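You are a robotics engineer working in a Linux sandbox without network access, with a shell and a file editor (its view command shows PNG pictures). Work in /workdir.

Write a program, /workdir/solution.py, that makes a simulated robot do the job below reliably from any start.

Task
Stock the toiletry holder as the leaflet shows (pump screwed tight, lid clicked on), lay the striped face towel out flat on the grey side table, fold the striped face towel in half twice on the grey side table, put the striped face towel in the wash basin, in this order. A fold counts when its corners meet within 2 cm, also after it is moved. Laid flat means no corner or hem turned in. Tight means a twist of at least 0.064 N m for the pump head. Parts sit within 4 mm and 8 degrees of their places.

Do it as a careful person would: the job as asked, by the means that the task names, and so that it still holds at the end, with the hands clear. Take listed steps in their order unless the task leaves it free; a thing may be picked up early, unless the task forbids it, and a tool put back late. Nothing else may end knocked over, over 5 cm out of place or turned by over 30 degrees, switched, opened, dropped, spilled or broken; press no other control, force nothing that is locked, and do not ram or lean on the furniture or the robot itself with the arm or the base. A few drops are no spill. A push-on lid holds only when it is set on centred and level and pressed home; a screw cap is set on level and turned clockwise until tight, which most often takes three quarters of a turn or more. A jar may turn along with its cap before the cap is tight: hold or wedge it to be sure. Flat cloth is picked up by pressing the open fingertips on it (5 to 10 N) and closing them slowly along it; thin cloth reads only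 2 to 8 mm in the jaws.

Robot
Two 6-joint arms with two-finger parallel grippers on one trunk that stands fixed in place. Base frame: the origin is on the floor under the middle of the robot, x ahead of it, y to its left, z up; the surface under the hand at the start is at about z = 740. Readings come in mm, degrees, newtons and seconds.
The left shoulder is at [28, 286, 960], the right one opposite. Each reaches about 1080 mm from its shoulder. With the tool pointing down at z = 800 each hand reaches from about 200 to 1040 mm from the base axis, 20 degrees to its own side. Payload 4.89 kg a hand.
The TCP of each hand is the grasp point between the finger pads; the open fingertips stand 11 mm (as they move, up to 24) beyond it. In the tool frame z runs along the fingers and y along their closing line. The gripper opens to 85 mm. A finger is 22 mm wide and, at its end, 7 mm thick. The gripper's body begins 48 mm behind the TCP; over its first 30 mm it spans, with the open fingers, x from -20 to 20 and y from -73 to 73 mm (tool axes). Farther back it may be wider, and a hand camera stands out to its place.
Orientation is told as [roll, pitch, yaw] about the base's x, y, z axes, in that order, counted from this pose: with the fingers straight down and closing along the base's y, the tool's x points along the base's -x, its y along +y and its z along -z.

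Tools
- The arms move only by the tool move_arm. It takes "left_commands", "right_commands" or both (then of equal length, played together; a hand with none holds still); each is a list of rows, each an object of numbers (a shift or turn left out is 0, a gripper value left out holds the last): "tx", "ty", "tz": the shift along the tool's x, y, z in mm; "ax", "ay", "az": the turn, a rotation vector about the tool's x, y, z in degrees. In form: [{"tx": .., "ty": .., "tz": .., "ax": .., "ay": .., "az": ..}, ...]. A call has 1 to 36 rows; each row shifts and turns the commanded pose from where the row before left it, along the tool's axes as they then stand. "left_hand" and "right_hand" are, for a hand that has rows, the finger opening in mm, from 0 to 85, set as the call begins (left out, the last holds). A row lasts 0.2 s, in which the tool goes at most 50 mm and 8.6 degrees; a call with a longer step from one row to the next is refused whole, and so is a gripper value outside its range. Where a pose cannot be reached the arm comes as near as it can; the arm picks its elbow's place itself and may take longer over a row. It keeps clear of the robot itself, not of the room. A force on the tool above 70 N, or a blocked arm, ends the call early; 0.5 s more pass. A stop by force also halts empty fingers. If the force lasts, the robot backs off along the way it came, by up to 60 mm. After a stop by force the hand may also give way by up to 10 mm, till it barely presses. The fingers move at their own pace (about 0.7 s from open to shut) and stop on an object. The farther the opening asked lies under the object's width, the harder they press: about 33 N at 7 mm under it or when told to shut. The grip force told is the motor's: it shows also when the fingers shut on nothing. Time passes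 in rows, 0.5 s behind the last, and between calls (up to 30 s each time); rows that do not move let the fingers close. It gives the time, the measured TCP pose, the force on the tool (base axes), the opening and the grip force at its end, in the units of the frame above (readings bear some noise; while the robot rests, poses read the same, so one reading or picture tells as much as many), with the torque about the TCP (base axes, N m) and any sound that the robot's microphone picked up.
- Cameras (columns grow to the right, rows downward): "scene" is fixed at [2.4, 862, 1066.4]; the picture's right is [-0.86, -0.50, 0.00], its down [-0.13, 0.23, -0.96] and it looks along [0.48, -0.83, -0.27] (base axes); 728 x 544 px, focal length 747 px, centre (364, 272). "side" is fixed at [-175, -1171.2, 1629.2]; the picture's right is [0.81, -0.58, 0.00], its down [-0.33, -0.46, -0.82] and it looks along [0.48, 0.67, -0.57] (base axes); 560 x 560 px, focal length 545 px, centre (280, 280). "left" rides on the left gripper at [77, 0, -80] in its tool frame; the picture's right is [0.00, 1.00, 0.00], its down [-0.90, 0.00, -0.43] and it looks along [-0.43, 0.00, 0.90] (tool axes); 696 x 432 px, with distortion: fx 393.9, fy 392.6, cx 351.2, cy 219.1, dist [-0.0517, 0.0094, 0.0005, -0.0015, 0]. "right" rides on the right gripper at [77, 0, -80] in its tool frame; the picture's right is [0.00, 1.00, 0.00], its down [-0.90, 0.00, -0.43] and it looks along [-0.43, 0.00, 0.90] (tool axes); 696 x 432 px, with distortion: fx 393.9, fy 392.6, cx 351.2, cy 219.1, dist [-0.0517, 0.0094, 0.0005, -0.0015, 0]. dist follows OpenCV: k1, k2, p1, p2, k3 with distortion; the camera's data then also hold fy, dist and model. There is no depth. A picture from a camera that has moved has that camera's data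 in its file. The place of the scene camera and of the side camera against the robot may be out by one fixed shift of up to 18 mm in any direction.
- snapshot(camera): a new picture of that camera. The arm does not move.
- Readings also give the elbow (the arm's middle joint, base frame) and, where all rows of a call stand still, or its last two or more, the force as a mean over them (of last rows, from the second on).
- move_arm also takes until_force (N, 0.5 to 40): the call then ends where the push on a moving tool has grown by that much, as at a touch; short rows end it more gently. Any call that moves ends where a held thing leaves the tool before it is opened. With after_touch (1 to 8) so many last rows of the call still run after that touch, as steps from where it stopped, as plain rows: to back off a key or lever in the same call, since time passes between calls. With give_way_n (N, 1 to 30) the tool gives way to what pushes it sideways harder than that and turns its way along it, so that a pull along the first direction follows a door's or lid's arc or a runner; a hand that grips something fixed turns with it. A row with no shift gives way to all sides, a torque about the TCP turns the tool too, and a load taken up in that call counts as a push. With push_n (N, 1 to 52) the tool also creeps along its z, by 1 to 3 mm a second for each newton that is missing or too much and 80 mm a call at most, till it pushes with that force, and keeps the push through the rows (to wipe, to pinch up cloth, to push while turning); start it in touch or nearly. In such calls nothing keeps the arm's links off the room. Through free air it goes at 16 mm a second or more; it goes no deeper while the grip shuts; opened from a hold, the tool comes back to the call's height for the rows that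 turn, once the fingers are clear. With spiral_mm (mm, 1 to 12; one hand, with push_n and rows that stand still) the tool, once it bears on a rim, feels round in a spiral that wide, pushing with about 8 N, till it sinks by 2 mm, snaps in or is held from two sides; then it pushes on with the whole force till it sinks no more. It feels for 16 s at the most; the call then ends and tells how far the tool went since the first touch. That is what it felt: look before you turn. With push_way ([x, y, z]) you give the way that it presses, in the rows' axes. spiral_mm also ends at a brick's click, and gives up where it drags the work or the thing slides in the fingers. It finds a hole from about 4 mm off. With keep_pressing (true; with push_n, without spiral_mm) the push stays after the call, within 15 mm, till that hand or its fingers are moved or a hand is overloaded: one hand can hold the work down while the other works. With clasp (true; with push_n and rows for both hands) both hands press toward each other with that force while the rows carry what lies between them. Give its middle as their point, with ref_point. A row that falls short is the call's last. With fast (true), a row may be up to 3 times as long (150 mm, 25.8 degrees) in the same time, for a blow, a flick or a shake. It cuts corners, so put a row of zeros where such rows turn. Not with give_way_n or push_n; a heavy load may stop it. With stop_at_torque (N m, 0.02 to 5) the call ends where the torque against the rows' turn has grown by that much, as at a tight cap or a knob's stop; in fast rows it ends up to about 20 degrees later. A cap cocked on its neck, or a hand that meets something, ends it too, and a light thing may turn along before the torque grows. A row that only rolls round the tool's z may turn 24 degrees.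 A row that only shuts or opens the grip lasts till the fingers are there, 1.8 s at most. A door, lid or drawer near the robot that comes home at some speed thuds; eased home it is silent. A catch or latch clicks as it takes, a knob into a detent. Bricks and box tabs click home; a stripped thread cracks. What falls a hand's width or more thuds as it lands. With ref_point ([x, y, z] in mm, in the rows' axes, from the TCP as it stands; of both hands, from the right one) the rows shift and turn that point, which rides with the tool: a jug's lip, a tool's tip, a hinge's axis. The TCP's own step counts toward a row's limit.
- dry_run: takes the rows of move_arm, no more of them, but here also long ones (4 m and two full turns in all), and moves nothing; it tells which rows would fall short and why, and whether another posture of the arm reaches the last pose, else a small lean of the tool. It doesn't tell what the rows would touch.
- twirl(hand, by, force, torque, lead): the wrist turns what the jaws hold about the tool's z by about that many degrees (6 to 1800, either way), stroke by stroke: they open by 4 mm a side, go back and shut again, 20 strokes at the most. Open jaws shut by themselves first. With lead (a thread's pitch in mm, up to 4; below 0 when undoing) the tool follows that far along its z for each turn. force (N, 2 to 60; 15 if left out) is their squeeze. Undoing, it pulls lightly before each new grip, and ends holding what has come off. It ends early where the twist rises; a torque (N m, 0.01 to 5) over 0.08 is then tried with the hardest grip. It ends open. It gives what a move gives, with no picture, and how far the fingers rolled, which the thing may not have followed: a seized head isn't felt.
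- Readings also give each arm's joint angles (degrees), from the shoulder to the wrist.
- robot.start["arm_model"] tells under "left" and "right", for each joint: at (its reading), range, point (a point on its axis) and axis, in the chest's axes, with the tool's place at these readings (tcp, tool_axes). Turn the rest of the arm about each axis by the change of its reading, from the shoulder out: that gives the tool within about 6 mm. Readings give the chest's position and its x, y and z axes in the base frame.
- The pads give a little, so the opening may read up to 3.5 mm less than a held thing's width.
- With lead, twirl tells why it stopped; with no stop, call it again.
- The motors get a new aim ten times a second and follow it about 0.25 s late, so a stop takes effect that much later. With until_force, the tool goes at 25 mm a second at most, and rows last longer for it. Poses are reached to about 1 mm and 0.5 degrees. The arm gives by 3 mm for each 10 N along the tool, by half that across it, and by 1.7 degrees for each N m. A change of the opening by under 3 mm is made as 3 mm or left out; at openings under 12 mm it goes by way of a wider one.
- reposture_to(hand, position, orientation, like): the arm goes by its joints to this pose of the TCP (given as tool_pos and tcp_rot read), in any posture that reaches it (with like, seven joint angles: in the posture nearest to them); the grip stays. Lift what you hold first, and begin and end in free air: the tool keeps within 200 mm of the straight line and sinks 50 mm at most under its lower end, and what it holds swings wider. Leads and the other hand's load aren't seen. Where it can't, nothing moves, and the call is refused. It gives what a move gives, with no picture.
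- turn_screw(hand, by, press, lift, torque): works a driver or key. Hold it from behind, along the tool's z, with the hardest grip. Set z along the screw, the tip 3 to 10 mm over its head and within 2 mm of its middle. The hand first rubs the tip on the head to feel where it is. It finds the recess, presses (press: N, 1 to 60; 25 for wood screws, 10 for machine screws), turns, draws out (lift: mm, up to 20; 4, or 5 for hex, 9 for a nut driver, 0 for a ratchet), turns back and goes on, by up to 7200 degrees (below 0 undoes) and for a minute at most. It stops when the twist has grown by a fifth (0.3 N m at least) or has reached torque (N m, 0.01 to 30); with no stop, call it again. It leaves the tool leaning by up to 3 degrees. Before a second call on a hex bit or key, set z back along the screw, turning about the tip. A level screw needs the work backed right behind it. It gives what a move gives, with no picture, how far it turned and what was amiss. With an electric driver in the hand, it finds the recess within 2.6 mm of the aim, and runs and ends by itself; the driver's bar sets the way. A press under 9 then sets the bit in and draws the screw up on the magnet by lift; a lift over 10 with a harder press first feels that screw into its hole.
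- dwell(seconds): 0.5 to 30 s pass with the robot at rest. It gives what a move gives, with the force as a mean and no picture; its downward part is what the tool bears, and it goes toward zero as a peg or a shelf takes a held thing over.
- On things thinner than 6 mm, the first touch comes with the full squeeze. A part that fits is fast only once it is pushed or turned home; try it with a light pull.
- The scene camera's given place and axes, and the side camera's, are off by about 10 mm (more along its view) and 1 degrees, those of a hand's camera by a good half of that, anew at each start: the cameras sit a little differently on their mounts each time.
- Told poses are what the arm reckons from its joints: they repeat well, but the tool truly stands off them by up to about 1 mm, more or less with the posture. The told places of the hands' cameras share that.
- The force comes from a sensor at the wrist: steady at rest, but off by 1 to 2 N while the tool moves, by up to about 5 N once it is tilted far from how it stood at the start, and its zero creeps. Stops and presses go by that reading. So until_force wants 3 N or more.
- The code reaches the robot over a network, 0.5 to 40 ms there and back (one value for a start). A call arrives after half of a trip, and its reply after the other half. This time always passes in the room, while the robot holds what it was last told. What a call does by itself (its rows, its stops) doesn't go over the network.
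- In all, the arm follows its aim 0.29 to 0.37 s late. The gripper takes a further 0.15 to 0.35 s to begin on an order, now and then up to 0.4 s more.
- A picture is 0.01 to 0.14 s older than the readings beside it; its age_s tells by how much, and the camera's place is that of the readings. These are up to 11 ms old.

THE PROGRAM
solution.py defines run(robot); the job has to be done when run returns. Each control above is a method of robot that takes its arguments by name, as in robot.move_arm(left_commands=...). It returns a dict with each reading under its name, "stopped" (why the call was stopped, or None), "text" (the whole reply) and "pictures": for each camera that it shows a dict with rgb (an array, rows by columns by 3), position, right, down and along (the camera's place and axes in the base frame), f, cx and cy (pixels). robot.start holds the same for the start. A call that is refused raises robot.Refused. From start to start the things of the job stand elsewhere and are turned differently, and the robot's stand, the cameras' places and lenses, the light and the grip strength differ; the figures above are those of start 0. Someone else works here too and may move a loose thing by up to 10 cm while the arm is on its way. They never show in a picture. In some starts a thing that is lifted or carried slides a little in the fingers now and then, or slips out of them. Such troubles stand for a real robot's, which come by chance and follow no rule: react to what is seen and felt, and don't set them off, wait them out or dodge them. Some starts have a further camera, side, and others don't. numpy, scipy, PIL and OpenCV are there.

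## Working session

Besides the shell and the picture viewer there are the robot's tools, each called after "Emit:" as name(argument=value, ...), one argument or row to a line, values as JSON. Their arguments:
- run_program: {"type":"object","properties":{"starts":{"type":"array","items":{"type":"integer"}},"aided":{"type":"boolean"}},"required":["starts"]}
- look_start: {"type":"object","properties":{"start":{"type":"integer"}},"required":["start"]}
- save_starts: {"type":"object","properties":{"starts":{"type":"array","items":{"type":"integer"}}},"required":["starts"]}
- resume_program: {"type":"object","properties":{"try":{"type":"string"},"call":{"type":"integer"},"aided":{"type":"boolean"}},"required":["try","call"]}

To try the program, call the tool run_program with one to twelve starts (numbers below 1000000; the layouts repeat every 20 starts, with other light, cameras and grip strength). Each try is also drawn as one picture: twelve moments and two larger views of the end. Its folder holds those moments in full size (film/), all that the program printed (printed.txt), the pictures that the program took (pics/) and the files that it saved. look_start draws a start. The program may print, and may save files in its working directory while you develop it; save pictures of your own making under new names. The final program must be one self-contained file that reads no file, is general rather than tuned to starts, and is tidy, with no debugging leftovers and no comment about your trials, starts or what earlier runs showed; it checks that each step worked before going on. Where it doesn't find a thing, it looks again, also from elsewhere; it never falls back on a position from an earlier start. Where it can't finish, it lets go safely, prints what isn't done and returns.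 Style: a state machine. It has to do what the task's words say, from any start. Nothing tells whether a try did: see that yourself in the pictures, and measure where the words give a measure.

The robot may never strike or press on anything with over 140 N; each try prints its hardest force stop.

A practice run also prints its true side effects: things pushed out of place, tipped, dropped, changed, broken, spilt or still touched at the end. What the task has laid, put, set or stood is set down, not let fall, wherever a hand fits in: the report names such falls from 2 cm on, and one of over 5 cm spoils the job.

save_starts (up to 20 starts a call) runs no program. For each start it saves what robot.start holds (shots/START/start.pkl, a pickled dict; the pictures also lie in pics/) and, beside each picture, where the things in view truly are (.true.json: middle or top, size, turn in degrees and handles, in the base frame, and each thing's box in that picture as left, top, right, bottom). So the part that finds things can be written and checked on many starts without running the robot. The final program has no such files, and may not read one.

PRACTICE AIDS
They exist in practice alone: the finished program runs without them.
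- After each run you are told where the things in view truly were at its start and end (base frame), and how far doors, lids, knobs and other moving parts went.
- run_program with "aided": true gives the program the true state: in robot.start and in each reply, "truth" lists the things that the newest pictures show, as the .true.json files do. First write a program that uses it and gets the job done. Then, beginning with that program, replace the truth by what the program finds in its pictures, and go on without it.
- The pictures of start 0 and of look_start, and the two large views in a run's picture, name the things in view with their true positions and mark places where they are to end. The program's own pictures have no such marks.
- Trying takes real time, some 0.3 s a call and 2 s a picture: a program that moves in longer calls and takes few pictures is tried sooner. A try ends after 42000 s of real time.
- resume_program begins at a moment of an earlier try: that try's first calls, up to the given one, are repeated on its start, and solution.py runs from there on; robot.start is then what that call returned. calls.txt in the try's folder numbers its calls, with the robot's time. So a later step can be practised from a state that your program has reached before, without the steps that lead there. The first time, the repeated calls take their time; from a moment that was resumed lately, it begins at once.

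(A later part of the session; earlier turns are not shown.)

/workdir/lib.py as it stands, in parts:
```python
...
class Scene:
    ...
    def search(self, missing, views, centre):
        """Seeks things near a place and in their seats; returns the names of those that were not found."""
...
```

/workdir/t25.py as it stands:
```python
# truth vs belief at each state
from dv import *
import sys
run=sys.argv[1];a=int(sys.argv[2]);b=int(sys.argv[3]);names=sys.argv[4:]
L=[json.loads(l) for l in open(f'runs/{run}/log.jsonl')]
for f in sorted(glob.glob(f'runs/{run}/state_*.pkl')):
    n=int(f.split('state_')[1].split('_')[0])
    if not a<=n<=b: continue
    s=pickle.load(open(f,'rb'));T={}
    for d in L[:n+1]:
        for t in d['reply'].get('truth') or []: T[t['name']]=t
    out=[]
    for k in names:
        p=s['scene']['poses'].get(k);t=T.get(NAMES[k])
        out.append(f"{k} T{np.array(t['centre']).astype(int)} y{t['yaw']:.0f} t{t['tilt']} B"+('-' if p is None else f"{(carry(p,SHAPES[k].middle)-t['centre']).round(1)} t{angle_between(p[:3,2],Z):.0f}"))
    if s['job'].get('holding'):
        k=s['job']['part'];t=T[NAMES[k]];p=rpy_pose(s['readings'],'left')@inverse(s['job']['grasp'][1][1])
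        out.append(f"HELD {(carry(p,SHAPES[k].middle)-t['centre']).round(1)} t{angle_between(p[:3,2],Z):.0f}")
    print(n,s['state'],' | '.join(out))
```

```bash
cd /workdir; export OMP_NUM_THREADS=1 OPENBLAS_NUM_THREADS=1; awk '/== map_towel/{f=1} f' runs/027_start41/notes.txt | cut -c1-230 | sed -n '61,110p'; for s in 40 44 46 50 51 55 58 59; do echo $s; grep "^== finish\|^  final\|^== fetch\|>> stow\|>> fold_short" runs/027_start$s/notes.txt | cut -c1-170; done
```

```text
== finish lid 365 588.8
  final True [155. 194.] 27477.0 [111.52  88.97]
  final True [155. 192.] 27179.5 [111.53  88.91]
  final True [155. 193.] 27243.5 [111.52  88.03]
  >> finish     w 85.3 mid [ 585 -378  755] -tip [   5   73 -290] | [ 0 -4 -2] [1 0 3] [0 4 7] [ 0 -2 -8] spread 8 16
== fetch lid 371 595.3
  pressed [(np.float64(6.6), [-0.3, -0.7, 17.6])]
  pinched [(10.4, [1.5, -0.4, 19.7])]
  let go 8.7 [401.7  20.6 780.6] [-0.7 -0.4  2.7]
  >> down (349,-141,3) (344,-69,4) (318,-43,3) (336,-160,3) spread 118 0.29
  >> fetch (349,-142,3) (343,-73,3) (318,-54,3) (336,-160,3) spread 108 0.3
== make_room lid 381 622.9
  basin (array([ 480.07, -451.83,  739.89]), -0.14925846556385255) 0.38836670194996237
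  pushed None [-0.3  1.7  0. ]
== make_room lid 392 642.4
  basin (array([ 479.39, -529.66,  739.9 ]), -0.16187532203125907) 0.40548381059964683
== spread lid 398 649.3
  towel True 13922.0 [[326.9, -70.1], [330.7, -168.5], [478.5, -154.1], [473.9, -62.6]] 176.6 [104. 148.]
  tips [(331.0, -168.0, 47, True), (479.0, -154.0, 139, True), (474.0, -63.0, -131, True), (327.0, -65.0, -51, False)]
  chosen {'left': (474.0, -63.0, -236), 'right': (331.0, -168.0, -43)} []
  hover left [-13.5  71.5]
!! the towel is not where it was
== recover lid 403 655.0
== spread lid 403 655.0
  towel True 13945.5 [[327.0, -70.1], [330.6, -168.5], [479.4, -153.8], [474.0, -62.6]] 176.1 [104. 148.]
  tips [(331.0, -169.0, 47, True), (479.0, -154.0, 140, True), (474.0, -63.0, -127, True), (327.0, -64.0, -52, False)]
  chosen {'left': (479.0, -154.0, 50), 'right': (331.0, -169.0, -43)} []
  hover left [  3.3 -30.2]
!! the towel is not where it was
== recover lid 408 660.6
== spread lid 408 660.6
  towel True 13931.5 [[327.2, -71.0], [330.6, -168.0], [478.9, -153.5], [474.5, -62.5]] 176.1 [101. 148.]
  tips [(331.0, -168.0, 47, True), (479.0, -154.0, 139, True), (474.0, -62.0, -129, True), (328.0, -66.0, -50, False)]
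  chosen {'left': (474.0, -62.0, -234)} []
  hover left [-16.9  99.2]
!! the towel is not where it was
== recover lid 413 666.1
== spread lid 413 666.1
  towel True 13897.5 [[327.2, -70.9], [330.5, -168.4], [479.3, -153.7], [474.0, -62.6]] 176.2 [101. 148.]
  tips [(330.0, -168.0, 47, True), (479.0, -154.0, 139, True), (474.0, -63.0, -132, True), (328.0, -66.0, -50, False)]
  chosen {'left': (479.0, -154.0, 49)} []
  hover left [  3.3 -30.4]
!! the towel is not where it was
== recover lid 418 671.7
== spread lid 418 671.7
  towel True 13900.5 [[327.4, -70.9], [330.4, -167.8], [479.1, -153.6], [474.1, -62.6]] 176.2 [101. 148.]
  tips [(330.0, -168.0, 48, True), (479.0, -154.0, 140, True), (474.0, -63.0, -132, True), (328.0, -66.0, -49, False)]
  chosen {'left': (330.0, -168.0, 48)} ['left']
  hover left [ 14.2 -36.5]
!! the towel is not where it was
40
  >> fold_short w 30.0 mid [374  24 754] -tip [-65  35 -83] | [ 2  2 -3] [-1 -2  3] [-1 -4  9] [-1  2 -8] spread 7 18
  >> stow       w 40.3 mid [ 538 -372  757] -tip [  16   16 -122] | [ 4 -5 -3] [-2  3  3] [-4  8  8] [ 2 -6 -9] spread 15 23
== finish lid 326 527.4
  final True [154. 193.] 27379.5 [124.48  93.89]
  final True [154. 192.] 27202.0 [124.49  93.69]
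  final True [154. 192.] 27343.0 [124.55  93.66]
== fetch lid 332 533.9
  >> fold_short w 30.0 mid [374  34 753] -tip [-64  38 -85] | [2 6 4] [ 2  0 -2] [ 0  0 -9] [-4 -6  8] spread 12 18
  >> stow       w 85.1 mid [374  34 753] -tip [ -98  226 -212] | [2 6 4] [ 2  0 -2] [ 0  0 -9] [-4 -6  8] spread 12 18
  >> fold_short w 29.6 mid [366  24 752] -tip [-65  32 -86] | [-2 -3 -8] [-2 -2  9] [2 4 3] [ 2  2 -3] spread 8 17
  >> stow       w 39.6 mid [ 542 -366  754] -tip [  17   22 -124] | [-5  0 -7] [0 6 7] [ 4 -2  3] [ 1 -4 -2] spread 9 16
== finish lid 799 1328.2
  final True [151. 191.] 27067.5 [109.19  87.95]
44
  >> fold_short w 30.0 mid [474  66 752] -tip [-63  38 -85] | [ 2  7 -4] [ 0 -2  2] [ 0 -7  8] [-2  1 -8] spread 14 18
  >> stow       w 40.3 mid [ 745 -352  759] -tip [  17   21 -121] | [10 -2 -2] [-1  0  3] [-8  4  8] [-1  0 -9] spread 19 21
== finish lid 341 547.2
  final True [144. 205.] 27923.5 [110.65  83.16]
46
  >> fold_short w 29.5 mid [421 195 751] -tip [-65  35 -87] | [ 2  1 -3] [0 6 2] [-1 -1  9] [ 0 -5 -8] spread 11 17
  >> stow (408,-392,7) (397,-392,12) (405,-397,18) (464,-249,8) spread 159 0.26
== finish lid 347 541.5
  final True [168. 219.] 28556.0 [110.49  89.35]
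  final True [168. 219.] 28469.5 [110.49  89.38]
  final True [168. 219.] 28506.0 [110.49  89.35]
== fetch lid 353 548.4
  >> fold_short w 30.4 mid [427 220 752] -tip [-59  43 -86] | [-3 -5  9] [ 2  0 -9] [ 1  3 -3] [-1  3  2] spread 9 19
  >> stow       w 84.8 mid [427 220 752] -tip [ -98  241 -213] | [-3 -5  9] [ 2  0 -9] [ 1  3 -3] [-1  3  2] spread 9 19
  >> fold_short w 30.4 mid [408 207 752] -tip [-61  37 -86] | [ 0  2 -4] [0 8 2] [-2 -2 12] [ 2 -7 -9] spread 15 22
  >> stow (402,-393,8) (396,-392,14) (407,-398,23) (446,-276,7) spread 128 0.27
== finish lid 817 1316.5
  final True [169. 214.] 27465.0 [110.37  85.94]
  final True [170. 213.] 27448.5 [110.38  86.79]
  final True [170. 213.] 27337.0 [110.38  86.83]
== fetch lid 823 1323.4
50
  >> fold_short w 29.9 mid [416 212 753] -tip [-65  39 -85] | [ 2  1 -4] [2 8 1] [ 0 -1 11] [-4 -7 -8] spread 17 21
  >> stow       w 40.0 mid [ 452 -383  757] -tip [ -13  -22 -119] | [-1  0 -4] [-9  5  2] [ 2  0 10] [ 7 -6 -9] spread 19 22
== finish lid 362 587.1
  final True [144. 195.] 26331.5 [104.79  82.4 ]
  final True [144. 196.] 26365.0 [104.79  82.4 ]
  final True [144. 195.] 26152.5 [104.79  82.4 ]
== fetch lid 368 594.2
  >> fold_short w 29.7 mid [422 198 752] -tip [-65  37 -87] | [ 1 -4  8] [-4 -6 -7] [ 1  2 -4] [2 8 2] spread 14 17
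  >> stow       w 85.1 mid [422 198 752] -tip [ -99  221 -213] | [ 1 -4  8] [-4 -6 -7] [ 1  2 -4] [2 8 2] spread 14 17
51
  >> fold_short w 29.4 mid [329  96 752] -tip [-65  37 -87] | [ 2  2 -3] [0 5 3] [-1 -6  8] [ 0 -1 -8] spread 11 17
  >> stow       w 40.0 mid [ 504 -275  758] -tip [  17   18 -120] | [-3 -1 -3] [ 3 -2  4] [-5  5  8] [ 4 -1 -9] spread 11 20
== finish lid 360 562.7
  final True [153. 196.] 27280.5 [103.89  91.76]
55
  >> fold_short w 30.4 mid [368  83 752] -tip [-61  39 -87] | [-2  3 -2] [8 3 4] [-1 -5  4] [-6 -1 -7] spread 15 18
  >> stow       w 39.9 mid [ 630 -361  753] -tip [  23   12 -125] | [4 0 0] [ 4 -7  6] [-4  8 -1] [-4 -1 -6] spread 17 19
== finish lid 361 547.5
  final True [152. 194.] 27704.0 [121.98  84.65]
58
  >> fold_short w 30.0 mid [313 103 752] -tip [-65  35 -87] | [ 2  2 -4] [0 5 2] [2 0 9] [-4 -6 -7] spread 12 18
  >> stow       w 40.0 mid [ 320 -495  755] -tip [ -18  -22 -123] | [-2  1 -3] [-4  0  3] [ 0 -2  9] [ 7  0 -8] spread 11 18
== finish lid 360 576.2
  final True [146. 194.] 26356.0 [104.82 104.48]
59
  >> fold_short w 29.5 mid [426 176 752] -tip [-66  34 -86] | [ 2  2 -3] [0 2 2] [0 0 9] [-2 -4 -8] spread 6 17
  >> stow       w 39.6 mid [ 624 -235  758] -tip [  17   21 -120] | [-3 -3 -4] [2 0 2] [ 0  4 10] [ 1 -1 -8] spread 8 19
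== finish lid 345 563.2
  final True [152. 190.] 26696.0 [109.8  82.4]
```

```bash
cd /workdir; export OMP_NUM_THREADS=1 OPENBLAS_NUM_THREADS=1; for s in 46 50 40; do echo "#### $s"; awk '/^== stow/{f=1} /^== (finish|make_room|recover|fetch)/{if(f)print; f=0} f' runs/027_start$s/notes.txt | cut -c1-170; done; grep -h "^  clear [0-9]" runs/027_start{44,51,55,58,59}/notes.txt
```

```text
#### 46
== stow lid 333 513.1
  towel True 27131.0 [[418.0, 200.4], [408.9, 8.8], [553.3, 11.3], [558.4, 191.8]] 135.9 [145. 196.]
  clear 42 25
  hover right [4.2 0.2]
  pressed [(np.float64(8.8), [0.7, 0.2, -0.8])]
  pinched [(8.0, [2.1, 0.8, 6.4])]
  >> pinched    w 8.0 mid [432 186 762] -tip [-7  2 13] | [ 2  0 -3] [2 2 2] [-2  0 18] [ -2  -2 -16] spread 7 34
  >> hanging (495,111,305) (497,112,310) (495,106,326) (548,176,63) spread 88 0.11
  let go 7.1 [ 425.6 -369.9  784.1] [1.  0.4 1.4]
  >> down (426,-374,31) (424,-372,36) (428,-371,52) (464,-250,11) spread 130 0.25
  >> stow (408,-392,7) (397,-392,12) (405,-397,18) (464,-249,8) spread 159 0.26
== finish lid 347 541.5
== stow lid 633 1013.0
  towel True 29350.0 [[423.2, 220.5], [399.6, 15.5], [540.7, 12.3], [562.2, 210.8]] 132.8 [146. 211.]
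  >> stow       w 84.8 mid [427 220 752] -tip [ -98  241 -213] | [-3 -5  9] [ 2  0 -9] [ 1  3 -3] [-1  3  2] spread 9 19
== make_room lid 636 1015.7
== stow lid 803 1287.0
  towel True 27581.5 [[403.7, 213.9], [395.9, 19.5], [540.1, 23.2], [543.8, 204.9]] 137.3 [146. 197.]
  clear 42 25
  hover right [ 4.4 -0.2]
  pressed [(np.float64(6.7), [-0.1, -0.2, -0.6])]
  pinched [(8.0, [1.2, 0.5, 6.3])]
  >> pinched    w 8.0 mid [415 199 762] -tip [-8  1 13] | [ 2  1 -1] [4 4 2] [-3 -4 17] [ -2  -2 -17] spread 11 34
  >> hanging (480,124,308) (482,126,311) (477,116,325) (465,258,93) spread 143 0.15
  let go 7.1 [ 425.3 -370.3  784. ] [1.8 0.9 2.3]
  >> down (426,-375,33) (422,-370,36) (430,-374,50) (445,-278,7) spread 99 0.24
  >> stow (402,-393,8) (396,-392,14) (407,-398,23) (446,-276,7) spread 128 0.27
== finish lid 817 1316.5
#### 50
== stow lid 348 556.7
  towel True 26864.0 [[414.9, 220.8], [402.2, 25.7], [544.2, 26.2], [552.2, 206.3]] 139.3 [143. 197.]
  clear 42 25
  hover right [ 4.7 -1.8]
  pressed [(np.float64(11.0), [0.5, 0.0, -2.2])]
  pinched [(8.8, [2.5, 0.1, 5.7])]
  >> pinched    w 8.8 mid [426 204 767] -tip [-9  1 19] | [ 2  1 -5] [4 4 0] [ 0  0 16] [ -5  -6 -11] spread 13 28
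  >> hanging    w 7.9 mid [ 489  126 1054] -tip [-6 -2 20] | [ 1  2 -4] [4 4 0] [ 2 -3 15] [ -7  -4 -11] spread 14 28
  let go 7.9 [ 465.4 -360.7  784.4] [2.6 1.  3.8]
  >> down       w 7.9 mid [ 468 -366  779] -tip [ 2 -6 19] | [ 0 -1 -4] [-4  5  0] [ 0  4 15] [  4  -9 -11] spread 17 29
  >> stow       w 40.0 mid [ 452 -383  757] -tip [ -13  -22 -119] | [-1  0 -4] [-9  5  2] [ 2  0 10] [ 7 -6 -9] spread 19 22
== finish lid 362 587.1
== stow lid 697 1128.3
  towel True 29397.0 [[423.2, 206.5], [414.2, -9.1], [557.0, 2.5], [561.3, 194.1]] 135.1 [144. 216.]
  >> stow       w 85.1 mid [422 198 752] -tip [ -99  221 -213] | [ 1 -4  8] [-4 -6 -7] [ 1  2 -4] [2 8 2] spread 14 17
== make_room lid 700 1130.8
#### 40
== stow lid 312 497.7
  towel True 26769.0 [[369.9, 27.6], [359.1, -164.5], [513.8, -156.3], [508.4, 26.4]] 139.0 [153. 192.]
  clear 42 25
  hover right [-0.1 -3.3]
  pressed [(np.float64(6.3), [0.5, -0.6, -1.0])]
  pinched [(10.4, [1.7, -0.0, 5.7])]
  >> pinched    w 10.4 mid [379  12 770] -tip [-6  4 22] | [ 4  4 -2] [-4 -1  6] [-4 -6 10] [  5   2 -13] spread 13 26
  >> hanging    w 9.6 mid [ 443  -67 1057] -tip [-2  0 24] | [ 3  5 -2] [-3 -2  7] [-2 -7 10] [  3   5 -14] spread 13 27
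  let go 9.2 [ 524.7 -389.6  785.1] [-0.6 -1.1  3.3]
  >> down       w 9.2 mid [ 525 -386  784] -tip [ 1  3 23] | [ 6 -6 -2] [-2  4  5] [-9  8 10] [  6  -6 -14] spread 21 31
  >> stow       w 40.3 mid [ 538 -372  757] -tip [  16   16 -122] | [ 4 -5 -3] [-2  3  3] [-4  8  8] [ 2 -6 -9] spread 15 23
== finish lid 326 527.4
== stow lid 491 804.4
  towel True 28923.5 [[370.6, 39.0], [361.5, -172.9], [505.9, -167.7], [505.5, 33.7]] 131.5 [144. 212.]
  >> stow       w 85.1 mid [374  34 753] -tip [ -98  226 -212] | [2 6 4] [ 2  0 -2] [ 0  0 -9] [-4 -6  8] spread 12 18
== make_room lid 494 807.0
== stow lid 785 1298.1
  towel True 26164.5 [[360.0, 26.6], [357.6, -161.6], [507.5, -152.2], [502.8, 28.2]] 140.5 [148. 193.]
  clear 42 25
  hover right [ 8.5 -0.6]
  pressed [(np.float64(6.0), [0.2, -0.2, -0.9])]
  pinched [(10.7, [2.4, -0.2, 5.2])]
  >> pinched    w 10.7 mid [377  13 770] -tip [-8  3 23] | [  0  -3 -15] [-5 -2 18] [0 3 8] [  5   2 -10] spread 11 33
  >> hanging    w 10.0 mid [ 445  -64 1058] -tip [-4 -1 24] | [ -3  -1 -16] [-2 -4 18] [1 2 8] [  3   4 -11] spread 9 34
  let go 9.6 [ 525.3 -386.7  784.4] [-0.2 -0.8  2.8]
  >> down       w 9.6 mid [ 526 -382  784] -tip [ 0  4 25] | [  0   2 -16] [-6  4 18] [0 0 8] [  4  -6 -10] spread 14 35
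  >> stow       w 39.6 mid [ 542 -366  754] -tip [  17   22 -124] | [-5  0 -7] [0 6 7] [ 4 -2  3] [ 1 -4 -2] spread 9 16
== finish lid 799 1328.2
  clear 42 25
  clear 42 25
  clear 42 25
  clear 42 -1
  clear 49 -1
  clear 56 25
  clear 42 25
```

```bash
cd /workdir; export OMP_NUM_THREADS=1 OPENBLAS_NUM_THREADS=1; for s in 40 41 44 46 50 51 55 58 59; do echo "#### $s"; awk '/== map_towel/{f=1} f' runs/027_start$s/notes.txt | python -c "
import sys,re
o=''
for l in sys.stdin:
    w=l.split()
    if w[0]=='towel' : u=re.search(r'\]\] ([\d.]+)',l).group(1); last=u
    if w[0]=='==': st=w[1]
    if w[0]=='towel' and st=='spread': o+=f' u{float(u):.0f}'
    if w[0]=='==' and w[1] in('fold_long','fetch','trail','finish','stow'): o+=' '+w[1].upper()[:6]
    if w[0]=='taut': o+=f' T{w[1]}'
    if w[0]=='>>' and w[1]=='lay': o+=f' L{w[-1]}'
    if w[0]=='!!': o+=' !'+('hover' if 'where' in l else 'miss' if 'catch' in l else l[3:30].strip())
print(o)
"; done
```

```text
#### 40
 u145 T389 L1.0 u9 FOLD_L STOW FINISH FETCH u132 T361 L0.71 u92 TRAIL u132 T390 L0.96 u19 T401 L1.0 u6 FOLD_L STOW u128 T218 L0.23 u169 TRAIL u162 T219 L0.38 u147 T314 L0.51 u120 T423 L0.64 u150 !miss u150 TRAIL u167 T408 L0.81 u82 T240 L0.74 u82 T389 L0.97 u16 T398 L1.0 u6 FOLD_L STOW FINISH
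#### 41
 u147 T382 L1.0 u8 FOLD_L STOW FINISH FETCH u177 !hover u176 !hover u176 !hover u176 !hover u176 !hover u176 !hover u176 !hover u176 !hover u176 !hover u176 !hover u177 !hover u176 !hover u176 !hover
#### 44
 u154 T388 L1.0 u6 FOLD_L STOW FINISH
#### 46
 u149 T391 L1.0 u9 FOLD_L STOW FINISH FETCH u165 T262 L0.55 u89 !hover u91 TRAIL u150 T424 L0.65 u132 T399 L0.82 u64 T400 L0.82 u66 T266 L0.76 u79 T379 L0.99 u15 T240 L0.76 u79 T414 L0.99 u12 FOLD_L STOW u134 TRAIL u118 T372 L0.72 u121 T384 L0.94 u31 T240 L0.81 u82 T385 L0.98 u12 FOLD_L STOW FINISH FETCH u165 T301 L0.72 u68
#### 50
 u151 T238 L0.23 TRAIL u128 T382 L0.81 u58 T400 L1.0 u7 FOLD_L STOW FINISH FETCH u181 !miss u178 TRAIL u165 !hover u165 !hover u173 !hover u166 !hover u174 !hover u174 !hover u173 !hover u164 !hover u166 TRAIL u139 TRAIL u124 TRAIL u99 T401 L0.55 u87 T425 L0.54 u94 T383 L0.95 u22 T392 L0.9 u26 T396 L0.93 u14 T404 L1.0 u7 FOLD_L STOW u137 T215 L0.61 u121 TRAIL u126 T388 L0.63 u155 T372 L0.93 u28
#### 51
 u148 T381 L1.0 u9 FOLD_L STOW FINISH
#### 55
 u142 T381 L0.99 u10 FOLD_L STOW FINISH
#### 58
 u155 T399 L1.0 u11 !miss u6 FOLD_L STOW FINISH
#### 59
 u152 T400 L1.0 u9 FOLD_L STOW FINISH
```

```bash
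cd /workdir; export OMP_NUM_THREADS=1 OPENBLAS_NUM_THREADS=1; ls runs | cut -d_ -f1 | uniq -c | tail -8; ls src; for d in runs/024_* runs/025_* runs/026_*; do echo "## $d"; grep -h "^  variant\|^variant\|>> pinched\|>> hanging\|>> stow" $d/notes.txt | cut -c1-150 | head -12; done 2>&1 | head -120
```

```text
      1 020
      1 021
     12 022
     12 023
      1 024
      1 025
     12 026
     12 027
70_towel_run023.py
70_towel_run026.py
base.py
dev.py
x1.py
x2.py
x2_towel_v1.py
x3.py
## runs/024_start0
  >> pinched  w 16.4 mid-tip [ -66 -136    3] | [-2  0 -8] [ 4 -7 -5] [-4  1  4] [ 0  5 10] spread 13
  >> hanging  w 14.8 mid-tip [ -73  -14 -136] | [-4 10 -5] [  0   8 -10] [ 1 -2  4] [  3 -14  12] spread 25
  >> pinched  w 15.1 mid-tip [ -89 -133    2] | [-20  20  -2] [  2 -14  -8] [ 8 -6  2] [10  0  8] spread 40
  >> hanging  w 14.0 mid-tip [ -78   -7 -145] | [-16  20  -3] [  3   6 -14] [10 -4  2] [  4 -22  15] spread 47
## runs/025_start0
  >> pinched  w 9.2 mid-tip [-5 -3 17] | [  2   1 -14] [  7  -5 -12] [-6  3  8] [-3  2 18] spread 15
  >> hanging  w 8.5 mid-tip [-2  0 18] | [  0  -2 -14] [  6  -7 -12] [-4  4  8] [ 0  5 17] spread 15
  >> pinched  w 3.2 mid-tip [-8 -7 -8] | [-1  6 -6] [-1 -6 -4] [-6 -4  4] [9 6 7] spread 18
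  >> hanging  w 3.2 mid-tip [ -67  -60 -176] | [-16 -10 -73] [-16 -22 -73] [-36 -25 -28] [ 68  58 175] spread 132
## runs/026_start0
  >> pinched    w 9.2 mid [380  15 772] -tip [-7  3 24] | [ -1  -3 -16] [-4 -3 16] [-1  2  8] [ 6  4 -6] spread 12
  >> hanging    w 8.8 mid [ 434  -69 1060] -tip [-4 -2 24] | [ -4  -1 -16] [-2 -6 15] [0 1 8] [ 6  5 -6] spread 14
  >> stow       w 40.0 mid [373  20 753] -tip [ -23   16 -121] | [ -1  -8 -10] [-2 -2 13] [0 6 1] [ 2  4 -5] spread 14
  >> pinched    w 9.2 mid [383  12 765] -tip [-5  3 17] | [ -3  -6 -15] [-3  0 23] [ 2  2 -2] [ 3  4 -7] spread 11
  >> hanging    w 8.5 mid [ 451  -60 1054] -tip [-2  0 18] | [ -5  -3 -14] [ 1 -3 22] [ 2  3 -2] [ 3  4 -6] spread 11
  >> stow       w 40.3 mid [ 546 -369  756] -tip [  19   19 -121] | [-8  0 -9] [-2  4 13] [ 7 -2  1] [ 4 -3 -4] spread 15
## runs/026_start1
  >> pinched    w 10.4 mid [342  40 768] -tip [-7  5 19] | [ -1  -7 -15] [-6  5 31] [ 4  2 -4] [  3   0 -12] spread 13
  >> hanging    w 9.2 mid [ 408  -37 1055] -tip [-4  2 20] | [ -3  -4 -16] [-2  0 32] [ 4  3 -4] [  2   1 -12] spread 10
  >> stow       w 40.4 mid [326  54 747] -tip [ -14   16 -115] | [  0 -17  -4] [-4 12  5] [2 7 0] [ 3 -1 -2] spread 29
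  >> pinched    w 0.0 mid [326  54 747] -tip [-15   5 -22] | [  0 -17  -4] [-4 12  5] [2 7 0] [ 3 -1 -2] spread 29
  >> pinched    w 8.0 mid [334  49 762] -tip [-8 -1 13] | [ -6  -9 -10] [ 2  5 12] [2 3 2] [ 2  1 -4] spread 17
  >> hanging    w 7.6 mid [ 406  -19 1049] -tip [-6 -2 13] | [ -9  -8 -12] [ 4  3 13] [3 2 3] [ 1  2 -4] spread 17
  >> stow (433,-441,12) (585,-361,11) (586,-371,11) (580,-375,7) spread 172
## runs/026_start10
  >> pinched    w 10.8 mid [430 178 768] -tip [-6  5 19] | [  3   0 -10] [ 2  1 -2] [-4  2 22] [ -2  -4 -12] spread 7
  >> hanging    w 10.4 mid [ 494  100 1054] -tip [-3  2 20] | [  2   2 -10] [ 2  2 -1] [ 0  0 24] [ -4  -2 -12] spread 7
  >> stow       w 40.5 mid [416 202 751] -tip [ -29   28 -123] | [ 1 -3 -2] [4 7 1] [ 0 -1  8] [-4 -2 -8] spread 12
  >> pinched    w 11.2 mid [430 190 766] -tip [-8  4 18] | [ 0 -2 -8] [ 6  2 -6] [-4  6 30] [ -2  -6 -16] spread 11
  >> hanging    w 10.8 mid [ 496  114 1054] -tip [-6  1 20] | [ 0 -2 -9] [ 4  4 -6] [ 0  2 31] [ -4  -4 -16] spread 11
  >> stow       w 40.5 mid [ 661 -219  756] -tip [  27   31 -123] | [-5 -2 -2] [ 6 -6 -2] [-2  2  6] [ 2  7 -2] spread 14
## runs/026_start11
## runs/026_start14
  >> pinched    w 10.0 mid [486 129 770] -tip [-9  0 21] | [ 3  2 -8] [ 4  4 -2] [-3 -1 22] [ -5  -5 -12] spread 13
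  >> hanging    w 9.6 mid [ 547   47 1053] -tip [-7 -3 22] | [ 2  3 -9] [ 4  4 -2] [ 0 -4 24] [ -6  -4 -13] spread 13
  >> stow       w 40.0 mid [464 145 751] -tip [ -32   24 -123] | [ 0 -4 -2] [4 8 1] [-1  0 10] [-2 -4 -8] spread 13
  >> pinched    w 10.8 mid [481 131 766] -tip [-9 -1 17] | [ -2  -4 -10] [ 7  5 -3] [ 1  7 30] [ -7  -8 -17] spread 19
  >> hanging    w 10.4 mid [ 551   59 1050] -tip [-7 -2 19] | [ -3  -3 -10] [ 7  5 -4] [ 4  5 30] [ -8  -7 -16] spread 19
  >> stow       w 39.6 mid [ 678 -238  754] -tip [  25   32 -124] | [-4 -1 -2] [ 6 -7  1] [-2  2  9] [ 0  7 -7] spread 16
## runs/026_start15
  >> pinched    w 12.5 mid [390  78 758] -tip [-4  5 10] | [ 4  2 -4] [0 1 2] [-4 -1  8] [ 0 -1 -6] spread 9
  >> hanging    w 11.9 mid [ 454    2 1046] -tip [-3  4 11] | [ 3  2 -4] [0 0 2] [-3 -2  8] [ 0  0 -6] spread 8
  >> stow       w 49.9 mid [365 110 751] -tip [ -31   34 -124] | [ 1  3 -3] [7 3 3] [-2 -3  5] [-6 -3 -6] spread 14
  >> pinched    w 13.3 mid [385  89 759] -tip [ 1 11 11] | [ 3  1 -5] [3 6 6] [-3 -2  5] [-3 -5 -5] spread 13
  >> hanging    w 12.8 mid [ 450   15 1048] -tip [ 2 10 12] | [ 2  1 -6] [4 5 6] [-2 -3  6] [-4 -4 -6] spread 11
  >> stow       w 50.5 mid [ 655 -345  753] -tip [  47   28 -124] | [ 2  1 -1] [  1 -11   5] [-3  5  3] [ 0  6 -6] spread 17
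## runs/026_start18
  >> pinched    w 9.2 mid [330  83 770] -tip [-9  0 21] | [  2   0 -10] [ 5  4 -2] [-2 -1 22] [ -4  -4 -12] spread 12
  >> hanging    w 8.4 mid [ 395    3 1055] -tip [-6 -2 21] | [ 1  2 -9] [ 4  5 -2] [ 0 -3 22] [ -6  -3 -11] spread 13
  >> stow       w 40.4 mid [309  99 750] -tip [ -28   26 -124] | [ 2  1 -3] [ 2 10  1] [-3 -1  9] [-1 -9 -7] spread 19
  >> pinched    w 9.2 mid [318  94 759] -tip [-20  -5  10] | [10 -6 -3] [16  6  2] [ 8 -6 13] [-34   6 -12] spread 49
  >> hanging (421,47,299) (427,60,305) (419,47,317) (350,155,107) spread 129
  >> stow (519,-323,14) (523,-323,26) (507,-318,43) (479,-485,7) spread 169
## runs/026_start2
  >> pinched    w 10.0 mid [349 139 766] -tip [-5  4 17] | [  1  -2 -13] [-5 -1 15] [-1  0  3] [ 4  3 -6] spread 10
  >> hanging    w 8.9 mid [ 414   62 1052] -tip [-2  1 18] | [ -1   0 -14] [-3 -4 16] [0 0 4] [ 3  4 -6] spread 9
  >> stow       w 40.0 mid [348 140 752] -tip [ -14   19 -121] | [ 0 -6 -8] [-1  0  8] [-1  4  2] [ 2  0 -2] spread 10
  >> pinched    w 10.0 mid [354 131 768] -tip [-7  4 20] | [  0  -3 -14] [-6 -1 18] [2 2 0] [ 4  3 -4] spread 12
  >> hanging    w 9.2 mid [ 418   54 1058] -tip [-5  0 22] | [ -1   0 -15] [-4 -4 18] [2 0 1] [ 4  4 -5] spread 11
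  >> stow       w 40.3 mid [ 391 -469  755] -tip [ -17  -19 -123] | [ 5  3 -8] [-1 -3  9] [-4 -3  2] [-1  3 -2] spread 11
## runs/026_start3
  >> pinched    w 10.8 mid [447  39 771] -tip [-3  6 22] | [  0  -1 -10] [5 5 0] [-3 -1 24] [ -1  -3 -15] spread 10
  >> hanging    w 9.7 mid [ 512  -40 1058] -tip [ 0  3 22] | [ -2   0 -10] [4 4 0] [ 0 -4 24] [ -2   0 -15] spread 10
  >> stow       w 39.7 mid [420  60 767] -tip [ -26   36 -104] | [-6  4 -6] [4 8 3] [ 0 -2 14] [  2 -10 -11] spread 17
  >> pinched    w 11.9 mid [432  53 784] -tip [-3  8 34] | [ -3  -2 -10] [ 5  8 12] [ 3 -2 14] [ -5  -5 -17] spread 16
  >> hanging    w 11.1 mid [ 495  -28 1072] -tip [ 1  3 35] | [ -4   0 -10] [ 6  6 12] [ 4 -4 14] [ -7  -2 -16] spread 16
  >> stow       w 40.0 mid [ 628 -342  775] -tip [  35   24 -100] | [ 6  6 -5] [ 4 -6  3] [-8  2 11] [ -2  -2 -10] spread 14
## runs/026_start4
  >> pinched    w 28.3 mid [494  57 754] -tip [-5 14 10] | [ 2  0 -4] [2 2 4] [-4 -1 10] [  2  -1 -10] spread 7
  >> hanging    w 14.3 mid [ 560  -30 1036] -tip [ 0  7 12] | [ 2  0 -4] [2 2 3] [-4 -2 10] [ 0  0 -9] spread 6
  >> stow       w 50.4 mid [466  94 751] -tip [ -29   41 -123] | [ 0  2 -2] [10  2  3] [ 0 -4  6] [-10   0  -7] spread 19
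  >> pinched    w 25.2 mid [484  81 767] -tip [-1 19 22] | [  2  -2 -16] [ 0 10  6] [-2 -1 30] [ -2  -7 -20] spread 17
  >> hanging    w 13.5 mid [ 556   -2 1052] -tip [ 6 13 29] | [  0  -1 -22] [ 4  8 20] [ 2 -1 28] [ -6  -5 -26] spread 16
  >> stow       w 50.4 mid [ 513 -514  755] -tip [ -46  -28 -124] | [ 3 -9 -2] [-3 17  3] [1 7 6] [  0 -16  -7] spread 33
## runs/026_start5
  >> pinched    w 10.0 mid [448 174 768] -tip [-6  4 20] | [  0  -2 -10] [ 2  1 -4] [ 0  5 28] [ -2  -5 -14] spread 10
  >> hanging    w 9.2 mid [ 510   94 1055] -tip [-4  1 21] | [  0   0 -10] [ 2  2 -4] [ 2  2 27] [ -4  -4 -14] spread 9
  >> stow       w 40.5 mid [415 195 750] -tip [ -24   21 -111] | [-5 -4 -2] [4 7 0] [1 5 8] [ 0 -9 -6] spread 16
  >> pinched    w 12.5 mid [427 183 769] -tip [-10   4  20] | [-4 -4 -8] [ 5  3 -5] [ 1  7 31] [ -3  -6 -17] spread 14
  >> hanging    w 11.5 mid [ 490  104 1056] -tip [-7  0 22] | [-6 -4 -8] [ 4  4 -6] [ 6  4 32] [ -4  -4 -18] spread 13
  >> stow       w 40.5 mid [ 632 -228  761] -tip [  21   23 -104] | [-6  6 -6] [ 6 -4  2] [ 4  1 14] [-4 -3 -9] spread 16
## runs/026_start7
  >> pinched    w 11.9 mid [440  78 764] -tip [-1 10 14] | [ 2  0 -8] [ 5  4 -2] [-9  0 26] [  1  -4 -16] spread 15
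  >> hanging    w 10.5 mid [ 501   -2 1051] -tip [ 2  6 17] | [ 1  1 -7] [ 5  5 -2] [-5 -5 26] [ -1   0 -16] spread 14
  >> stow       w 40.2 mid [420 106 750] -tip [ -24   29 -123] | [ 0  0 -2] [6 6 1] [-2 -1  9] [-4 -4 -7] spread 14
  >> pinched    w 11.5 mid [436  91 761] -tip [ 2 16 12] | [ 2 -1 -7] [ 0 13 10] [-2 -3  8] [ -2  -9 -12] spread 22
  >> hanging    w 11.2 mid [ 505   19 1050] -tip [ 4 14 15] | [ 1  1 -9] [ 2 10 14] [ 0 -4  7] [ -4  -7 -13] spread 18
  >> stow       w 39.5 mid [ 435 -490  754] -tip [ -43  -19 -122] | [ 4 -4 -1] [-3 14  4] [3 0 4] [ -5 -10  -7] spread 25
```

```bash
cd /workdir; export OMP_NUM_THREADS=1 OPENBLAS_NUM_THREADS=1; for s in 40 41 44 46 50 51 55 58 59; do echo "#### $s"; grep -A2 ">> opened" runs/027_start$s/notes.txt | grep -v "let go\|^--" | paste - - | awk '$NF>=0.98' | sed 's/spread [0-9]*//g; s/  >> //g' | cut -c1-200; done; python - <<'E'
import json
for s in (40,41,44,46,50,51,53,55,58,59):
    T={}
    for l in open(f'runs/027_start{s}/log.jsonl'):
        d=json.loads(l)
        if d['n']==0: p=d['reply']['left_tool_pos']
        for t in d['reply'].get('truth') or []: T[t['name']]=t
    print(s,p,[(k[:6],T[k]['centre'][2],T[k]['tilt']) for k in ('toiletry holder','body wash bottle','pump head','soap dish','guest soap','sipping beaker','spout lid')])
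print(T['striped face towel'])
E
```

```text
#### 40
opened (636,43,3) (624,-367,16) (367,-367,15) (363,36,16)  1.0	lay (636,43,3) (624,-367,16) (356,-370,6) (359,39,9)  1.0
opened (625,-375,7) (632,42,3) (361,37,13) (363,-362,22)  0.99	lay (625,-375,7) (632,42,3) (356,42,4) (349,-369,7)  1.0
opened (360,37,13) (362,-364,22) (625,-378,4) (628,34,4)  1.0	lay (354,38,6) (349,-371,8) (625,-378,4) (628,34,4)  1.0
#### 41
opened (590,61,3) (579,-351,4) (327,-338,23) (316,57,15)  1.0	lay (590,61,3) (579,-351,4) (312,-345,17) (314,59,9)  1.0
#### 44
opened (734,80,3) (723,-335,4) (466,-311,11) (471,82,10)  1.0	lay (734,80,3) (723,-335,4) (452,-327,9) (461,81,9)  1.0
#### 46
opened (688,212,3) (673,-201,4) (430,-177,6) (413,206,15)  1.0	lay (686,206,3) (667,-206,4) (400,-198,16) (409,206,9)  1.0
opened (670,-203,3) (652,211,4) (434,206,3) (412,-183,25)  0.95	lay (669,-198,3) (645,219,3) (384,213,3) (395,-192,11)  0.99
opened (431,-183,6) (415,219,20) (683,215,3) (648,-200,3)  0.96	lay (380,-179,6) (407,225,7) (683,215,3) (648,-200,3)  0.99
opened (670,234,3) (673,-183,9) (422,-177,7) (411,200,29)  0.96	lay (667,225,3) (662,-192,9) (398,-195,10) (393,203,10)  0.98
#### 50
opened (674,218,3) (667,-200,5) (412,-193,18) (414,208,22)  0.99	lay (674,218,3) (667,-200,5) (396,-193,5) (402,216,13)  1.0
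opened (413,-200,14) (407,205,14) (682,211,3) (680,-207,3)  1.0	lay (407,-204,9) (406,206,12) (682,211,3) (680,-207,3)  1.0
#### 51
opened (591,108,3) (583,-306,4) (337,-279,7) (316,99,15)  0.99	lay (591,108,3) (583,-306,4) (314,-302,16) (313,102,9)  1.0
#### 55
opened (633,106,3) (611,-308,15) (381,-277,9) (361,99,17)  0.96	lay (629,93,3) (598,-320,15) (343,-299,25) (350,95,9)  0.99
#### 58
opened (580,113,3) (555,-303,4) (310,-289,20) (305,113,14)  0.99	lay (580,113,3) (553,-304,4) (288,-288,16) (302,116,9)  1.0
#### 59
opened (689,190,3) (679,-222,4) (412,-219,14) (416,185,15)  1.0	lay (689,190,3) (679,-222,4) (407,-222,7) (412,189,9)  1.0
40 [525.3, 195.9, 1077.2] [('toilet', 763.0, 0), ('body w', 796.0, 0), ('pump h', 826.0, 0), ('soap d', 764.0, 0), ('guest ', 778.0, 0), ('sippin', 790.0, 0), ('spout ', 832.0, 0)]
41 [524.3, 198.2, 1074.4] [('toilet', 763.0, 0), ('body w', 796.0, 0), ('pump h', 826.0, 0), ('soap d', 764.0, 0), ('guest ', 778.0, 0), ('sippin', 790.0, 0), ('spout ', 832.0, 0)]
44 [594.1, 315.5, 1037.3] [('toilet', 764.0, 2), ('body w', 795.0, 2), ('pump h', 825.0, 2), ('soap d', 764.0, 2), ('guest ', 778.0, 2), ('sippin', 791.0, 2), ('spout ', 833.0, 2)]
46 [654.7, 401.3, 1084.0] [('toilet', 763.0, 0), ('body w', 796.0, 0), ('pump h', 826.0, 0), ('soap d', 764.0, 0), ('guest ', 778.0, 0), ('sippin', 790.0, 0), ('spout ', 832.0, 0)]
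50 [578.1, 474.0, 1058.1] [('toilet', 763.0, 0), ('body w', 796.0, 0), ('pump h', 826.0, 0), ('soap d', 764.0, 0), ('guest ', 781.0, 8), ('sippin', 790.0, 0), ('spout ', 832.0, 0)]
51 [499.1, 348.3, 1067.2] [('toilet', 761.0, 1), ('body w', 793.0, 1), ('pump h', 823.0, 1), ('soap d', 762.0, 1), ('guest ', 776.0, 1), ('sippin', 790.0, 1), ('spout ', 831.0, 1)]
53 [656.2, 454.3, 998.8] [('toilet', 763.0, 0), ('body w', 796.0, 0), ('pump h', 826.0, 0), ('soap d', 764.0, 0), ('guest ', 778.0, 0), ('sippin', 790.0, 0), ('spout ', 832.0, 0)]
55 [583.4, 356.2, 1087.7] [('toilet', 763.0, 0), ('body w', 796.0, 0), ('pump h', 828.0, 0), ('soap d', 764.0, 0), ('guest ', 778.0, 0), ('sippin', 790.0, 0), ('spout ', 832.0, 0)]
58 [605.5, 336.9, 1086.1] [('toilet', 763.0, 0), ('body w', 796.0, 0), ('pump h', 826.0, 0), ('soap d', 764.0, 0), ('guest ', 778.0, 0), ('sippin', 790.0, 0), ('spout ', 832.0, 0)]
59 [549.2, 431.7, 1031.6] [('toilet', 762.0, 2), ('body w', 795.0, 2), ('pump h', 825.0, 2), ('soap d', 763.0, 2), ('guest ', 777.0, 2), ('sippin', 789.0, 2), ('spout ', 830.0, 2)]
{'name': 'striped face towel', 'centre': [533.0, -303.0, 757.0], 'corners': [[431.0, -231.0, 759.0], [440.0, -378.0, 761.0], [635.0, -367.0, 747.0], [624.0, -231.0, 768.0]], 'top_z': 775.0, 'own_corners': [[621.0, -238.0, 755.0], [626.0, -235.0, 761.0], [624.0, -231.0, 768.0], [625.0, -236.0, 750.0]], 'lies_open': 0.26}
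```

```bash
cd /workdir; export OMP_NUM_THREADS=1 OPENBLAS_NUM_THREADS=1; awk '/^== take pump/{f=1} /^== take dish/{f=0} f' runs/027_start55/notes.txt | grep -v "track" | cut -c1-150; awk '/^== take dish/{f=1} /^== map_towel/{f=0} f' runs/027_start50/notes.txt | grep -v "track [^s]\|sits [^s]" | cut -c1-150 | head -50; python t25.py 027_start50 100 200 dish soap
```

```text
== take pump 39 58.7
plan pump 8.8 True 29 49 63 45
  confirm pump 0.47 0.85 0.8 [-0.4  0.8 -0. ] [-0.1 -0.   0. ]
!! the fingers met something on the way to the pump
== recover pump 43 68.3
== survey pump 45 71.1
  sits bottle 0.48 0.49 0.6 0.89
== take pump 54 80.6
plan pump 10.0 True 29 49 43 65
  confirm pump 0.58 0.94 0.7 [-0.4  0.6 -0. ] [-0. -0.  0.]
  grip 28.8 34.6 [ 0.3 -1.4  1.7] [ 0.12 -0.5  -0.28]
== bring pump 60 92.5
  hold 0.51 28.8
    moved? 0.56 [ 0.  -0.1 -0. ] [-0.  -0.3 -0.7]
  confirm bottle 0.49 0.92 0.6 [0.9 0.8 0. ] [-0.  -0.  -0.3]
== seat pump 63 100.6
  seat True 0.2 [-2.  -0.8  2.3]
  started [-2.1 -2.3  6.3] [0.07 0.22 0.18] None
== survey pump 67 107.1
  sits pump 0.31 0.31 0.8 0.99
== screw pump 76 116.9
  confirm holder 0.67 0.94 0.7 [-0.5  0.5  0. ] [-0. -0.  0.]
  stroke 160 False [0.42 0.64 1.98] [-2.2 -2.4  6.3] [0.02 0.11 0.01]
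  stroke 341 False [-0.73 -0.15  2.78] [-2.7 -0.5  3.8] [-0.13  0.15  0.  ]
    step -30.9 0.03
    step -34.0 0.06
    step -37.0 0.04
    step -41.4 0.01
    step -44.1 0.11
    step -47.2 0.11
    step -50.1 0.17
  stroke 473 True [ 1.17 -1.05  2.77] [1.3 0.  0.2] [-0.08  0.1   0.16]
== survey pump 100 164.9
  sits pump 0.28 0.3 1.0 0.99
== take dish 97 176.0
shift dish 0.2 52 [500.7  456.36 746.32] 0
plan dish inf False 52 72 2 0
  confirm dish 0.55 0.7 0.3 [ 0.1 -0.3 -0. ] [-0.   0.  -0.1]
  grip 45.5 6.5 [-3.4  7.6 15.7] [ 0.03  2.21 -5.08]
!! the fingers did not close on the dish as planned
== recover dish 102 185.9
== survey dish 104 189.4
  track soap 0.88 0.9 [-0.1 -0.2  0.1]
  find dish 0.6
== take dish 113 199.3
plan dish 1.0 True 80 85 3 0
  confirm dish 0.42 0.69 0.5 [-0.4 -0.2 -0. ] [ 0.  -0.  -0.4]
  grip 80.1 42.6 [-0.4 -1.   0.8] [-0.05 -0.03 -0.8 ]
== bring dish 119 210.1
  hold 0.55 80.1
    moved? 0.58 [ 0.  -0.7 -0.1] [-0.1 -0.1  0.8]
  confirm holder 0.46 0.9 0.4 [ 0.4 -0.1 -0. ] [-0.   0.   0.2]
== seat dish 122 213.7
  seat True 2.0 [ 0.6 -1.   1.1]
== survey dish 125 218.2
  track soap 0.91 0.88 [ 0.4 -0.2  0.3]
== take soap 134 227.8
plan soap 1.2 True 68 85 2 0
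  confirm soap 0.55 0.77 0.6 [-0.7  0.1 -0. ] [-0.   0.   0.1]
  grip 68.0 43.5 [ 0.6 -0.9  0.8] [-0.41 -0.38 -0.06]
== bring soap 140 239.4
  hold 0.64 68.0
  confirm holder 0.53 0.85 0.2 [ 0.2  0.1 -0. ] [-0. -0. -0.]
== seat soap 143 244.9
  seat True 6.8 [ 0.3 -0.5  1.4]
== survey soap 146 249.1
  sits soap 0.52 0.68 3.4 0.92
== take beaker 155 258.7
plan beaker 0.1 True 47 67 0 0
  confirm beaker 0.42 0.78 0.4 [-0.4 -0.2 -0. ] [-0.  -0.   0.2]
  grip 46.0 42.5 [-0.3 -0.6  0.6] [-0.04  0.14 -0.32]
== bring beaker 161 268.1
  hold 0.51 46.0
    moved? 0.72 [ 0.  -0.2  0. ] [-0.1  0.1  1.4]
  confirm holder 0.51 0.79 0.4 [ 0.2 -0.4 -0. ] [0.  0.  0.1]
== seat beaker 164 272.9
  seat True -0.5 [ 0.  -0.7  1.7]
== survey beaker 167 279.4
  sits soap 0.44 0.59 3.5 0.93
== take lid 176 288.6
plan lid 1.4 True 55 75 2 0
  confirm lid 0.6 0.98 1.1 [-1.2 -0.2  0. ] [ 0.   0.  -0.3]
  grip 50.8 22.7 [-0.8 -0.9  0.7] [-0.17 -0.11 -0.3 ]
== bring lid 182 304.5
102 recover dish T[514 324 755] y-93 t0 B[-14.  -27.7   0.1] t2 | soap T[379 482 757] y-31 t0 B[ 0.5 -0.5  0.2] t1
104 survey dish T[514 324 755] y-93 t0 B[-14.  -27.7   0.1] t2 | soap T[379 482 757] y-31 t0 B[ 0.5 -0.5  0.2] t1
113 take dish T[514 324 755] y-93 t0 B[-0.4 -0.5  0.4] t3 | soap T[379 482 757] y-31 t0 B[ 0.4 -0.7  0.3] t1
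119 bring dish T[513 324 809] y-93 t0 B- | soap T[379 482 757] y-31 t0 B[ 0.4 -0.7  0.3] t1 | HELD [ 0.2 -0.9  0.7] t3
122 seat dish T[622 379 775] y-91 t3 B- | soap T[379 482 757] y-31 t0 B[ 0.4 -0.7  0.3] t1 | HELD [-0.6 -0.2 -0. ] t0
125 survey dish T[621 379 764] y-91 t0 B[ 0.6 -0.3 -0.3] t0 | soap T[379 482 757] y-31 t0 B[ 0.4 -0.7  0.3] t1
134 take dish T[621 379 764] y-91 t0 B[ 0.3  0.2 -0.7] t0 | soap T[379 482 757] y-31 t0 B[ 0.6 -0.7  0.6] t2
140 bring dish T[621 379 764] y-91 t0 B[ 0.3  0.2 -0.7] t0 | soap T[379 482 812] y-31 t0 B- | HELD [ 0.4 -0.7  0.3] t2
143 seat dish T[621 379 764] y-91 t0 B[ 0.4  0.2 -0.8] t0 | soap T[622 381 787] y-91 t2 B- | HELD [-0.5 -1.5  0.5] t0
146 survey dish T[621 379 764] y-91 t0 B[ 0.4  0.2 -0.8] t0 | soap T[622 382 781] y-91 t9 B[-0.7 -2.8 -3.8] t0
155 take dish T[621 379 764] y-91 t0 B[ 0.4  0.1 -0.8] t0 | soap T[622 382 781] y-91 t9 B[-0.5 -2.9 -3.8] t0
161 bring dish T[621 379 764] y-91 t0 B[ 0.4  0.1 -0.8] t0 | soap T[622 382 781] y-91 t9 B[-0.5 -2.9 -3.8] t0 | HELD [ 0.5 -0.5 -0.2] t0
164 seat dish T[621 379 764] y-91 t0 B[ 0.5 -0.1 -0.8] t0 | soap T[622 382 781] y-91 t9 B[-0.5 -3.1 -3.8] t0 | HELD [ 0.5 -0.8 -1.4] t0
167 survey dish T[621 379 764] y-91 t0 B[ 0.5 -0.1 -0.8] t0 | soap T[622 382 781] y-91 t9 B[-0.5 -3.1 -3.8] t0
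176 take dish T[621 379 764] y-91 t0 B[ 0.4  0.1 -1.3] t0 | soap T[622 382 781] y-91 t9 B[-0.7 -3.  -4.3] t0
182 bring dish T[621 379 764] y-91 t0 B[ 0.4  0.1 -1.3] t0 | soap T[622 382 781] y-91 t9 B[-0.7 -3.  -4.3] t0 | HELD [0.8 0.3 0.6] t2
185 seat dish T[621 379 764] y-91 t0 B[ 0.7  0.  -1.3] t0 | soap T[622 382 781] y-91 t9 B[-0.4 -3.  -4.3] t0 | HELD [ 0.2 -0.2 -0.1] t0
188 survey dish T[621 379 764] y-91 t0 B[ 0.7  0.  -1.3] t0 | soap T[622 382 781] y-91 t9 B[-0.4 -3.  -4.3] t0
197 press dish T[621 379 764] y-91 t0 B[ 0.3 -0.2 -0.4] t1 | soap T[622 382 781] y-91 t9 B[-0.9 -3.4 -3.4] t1
```

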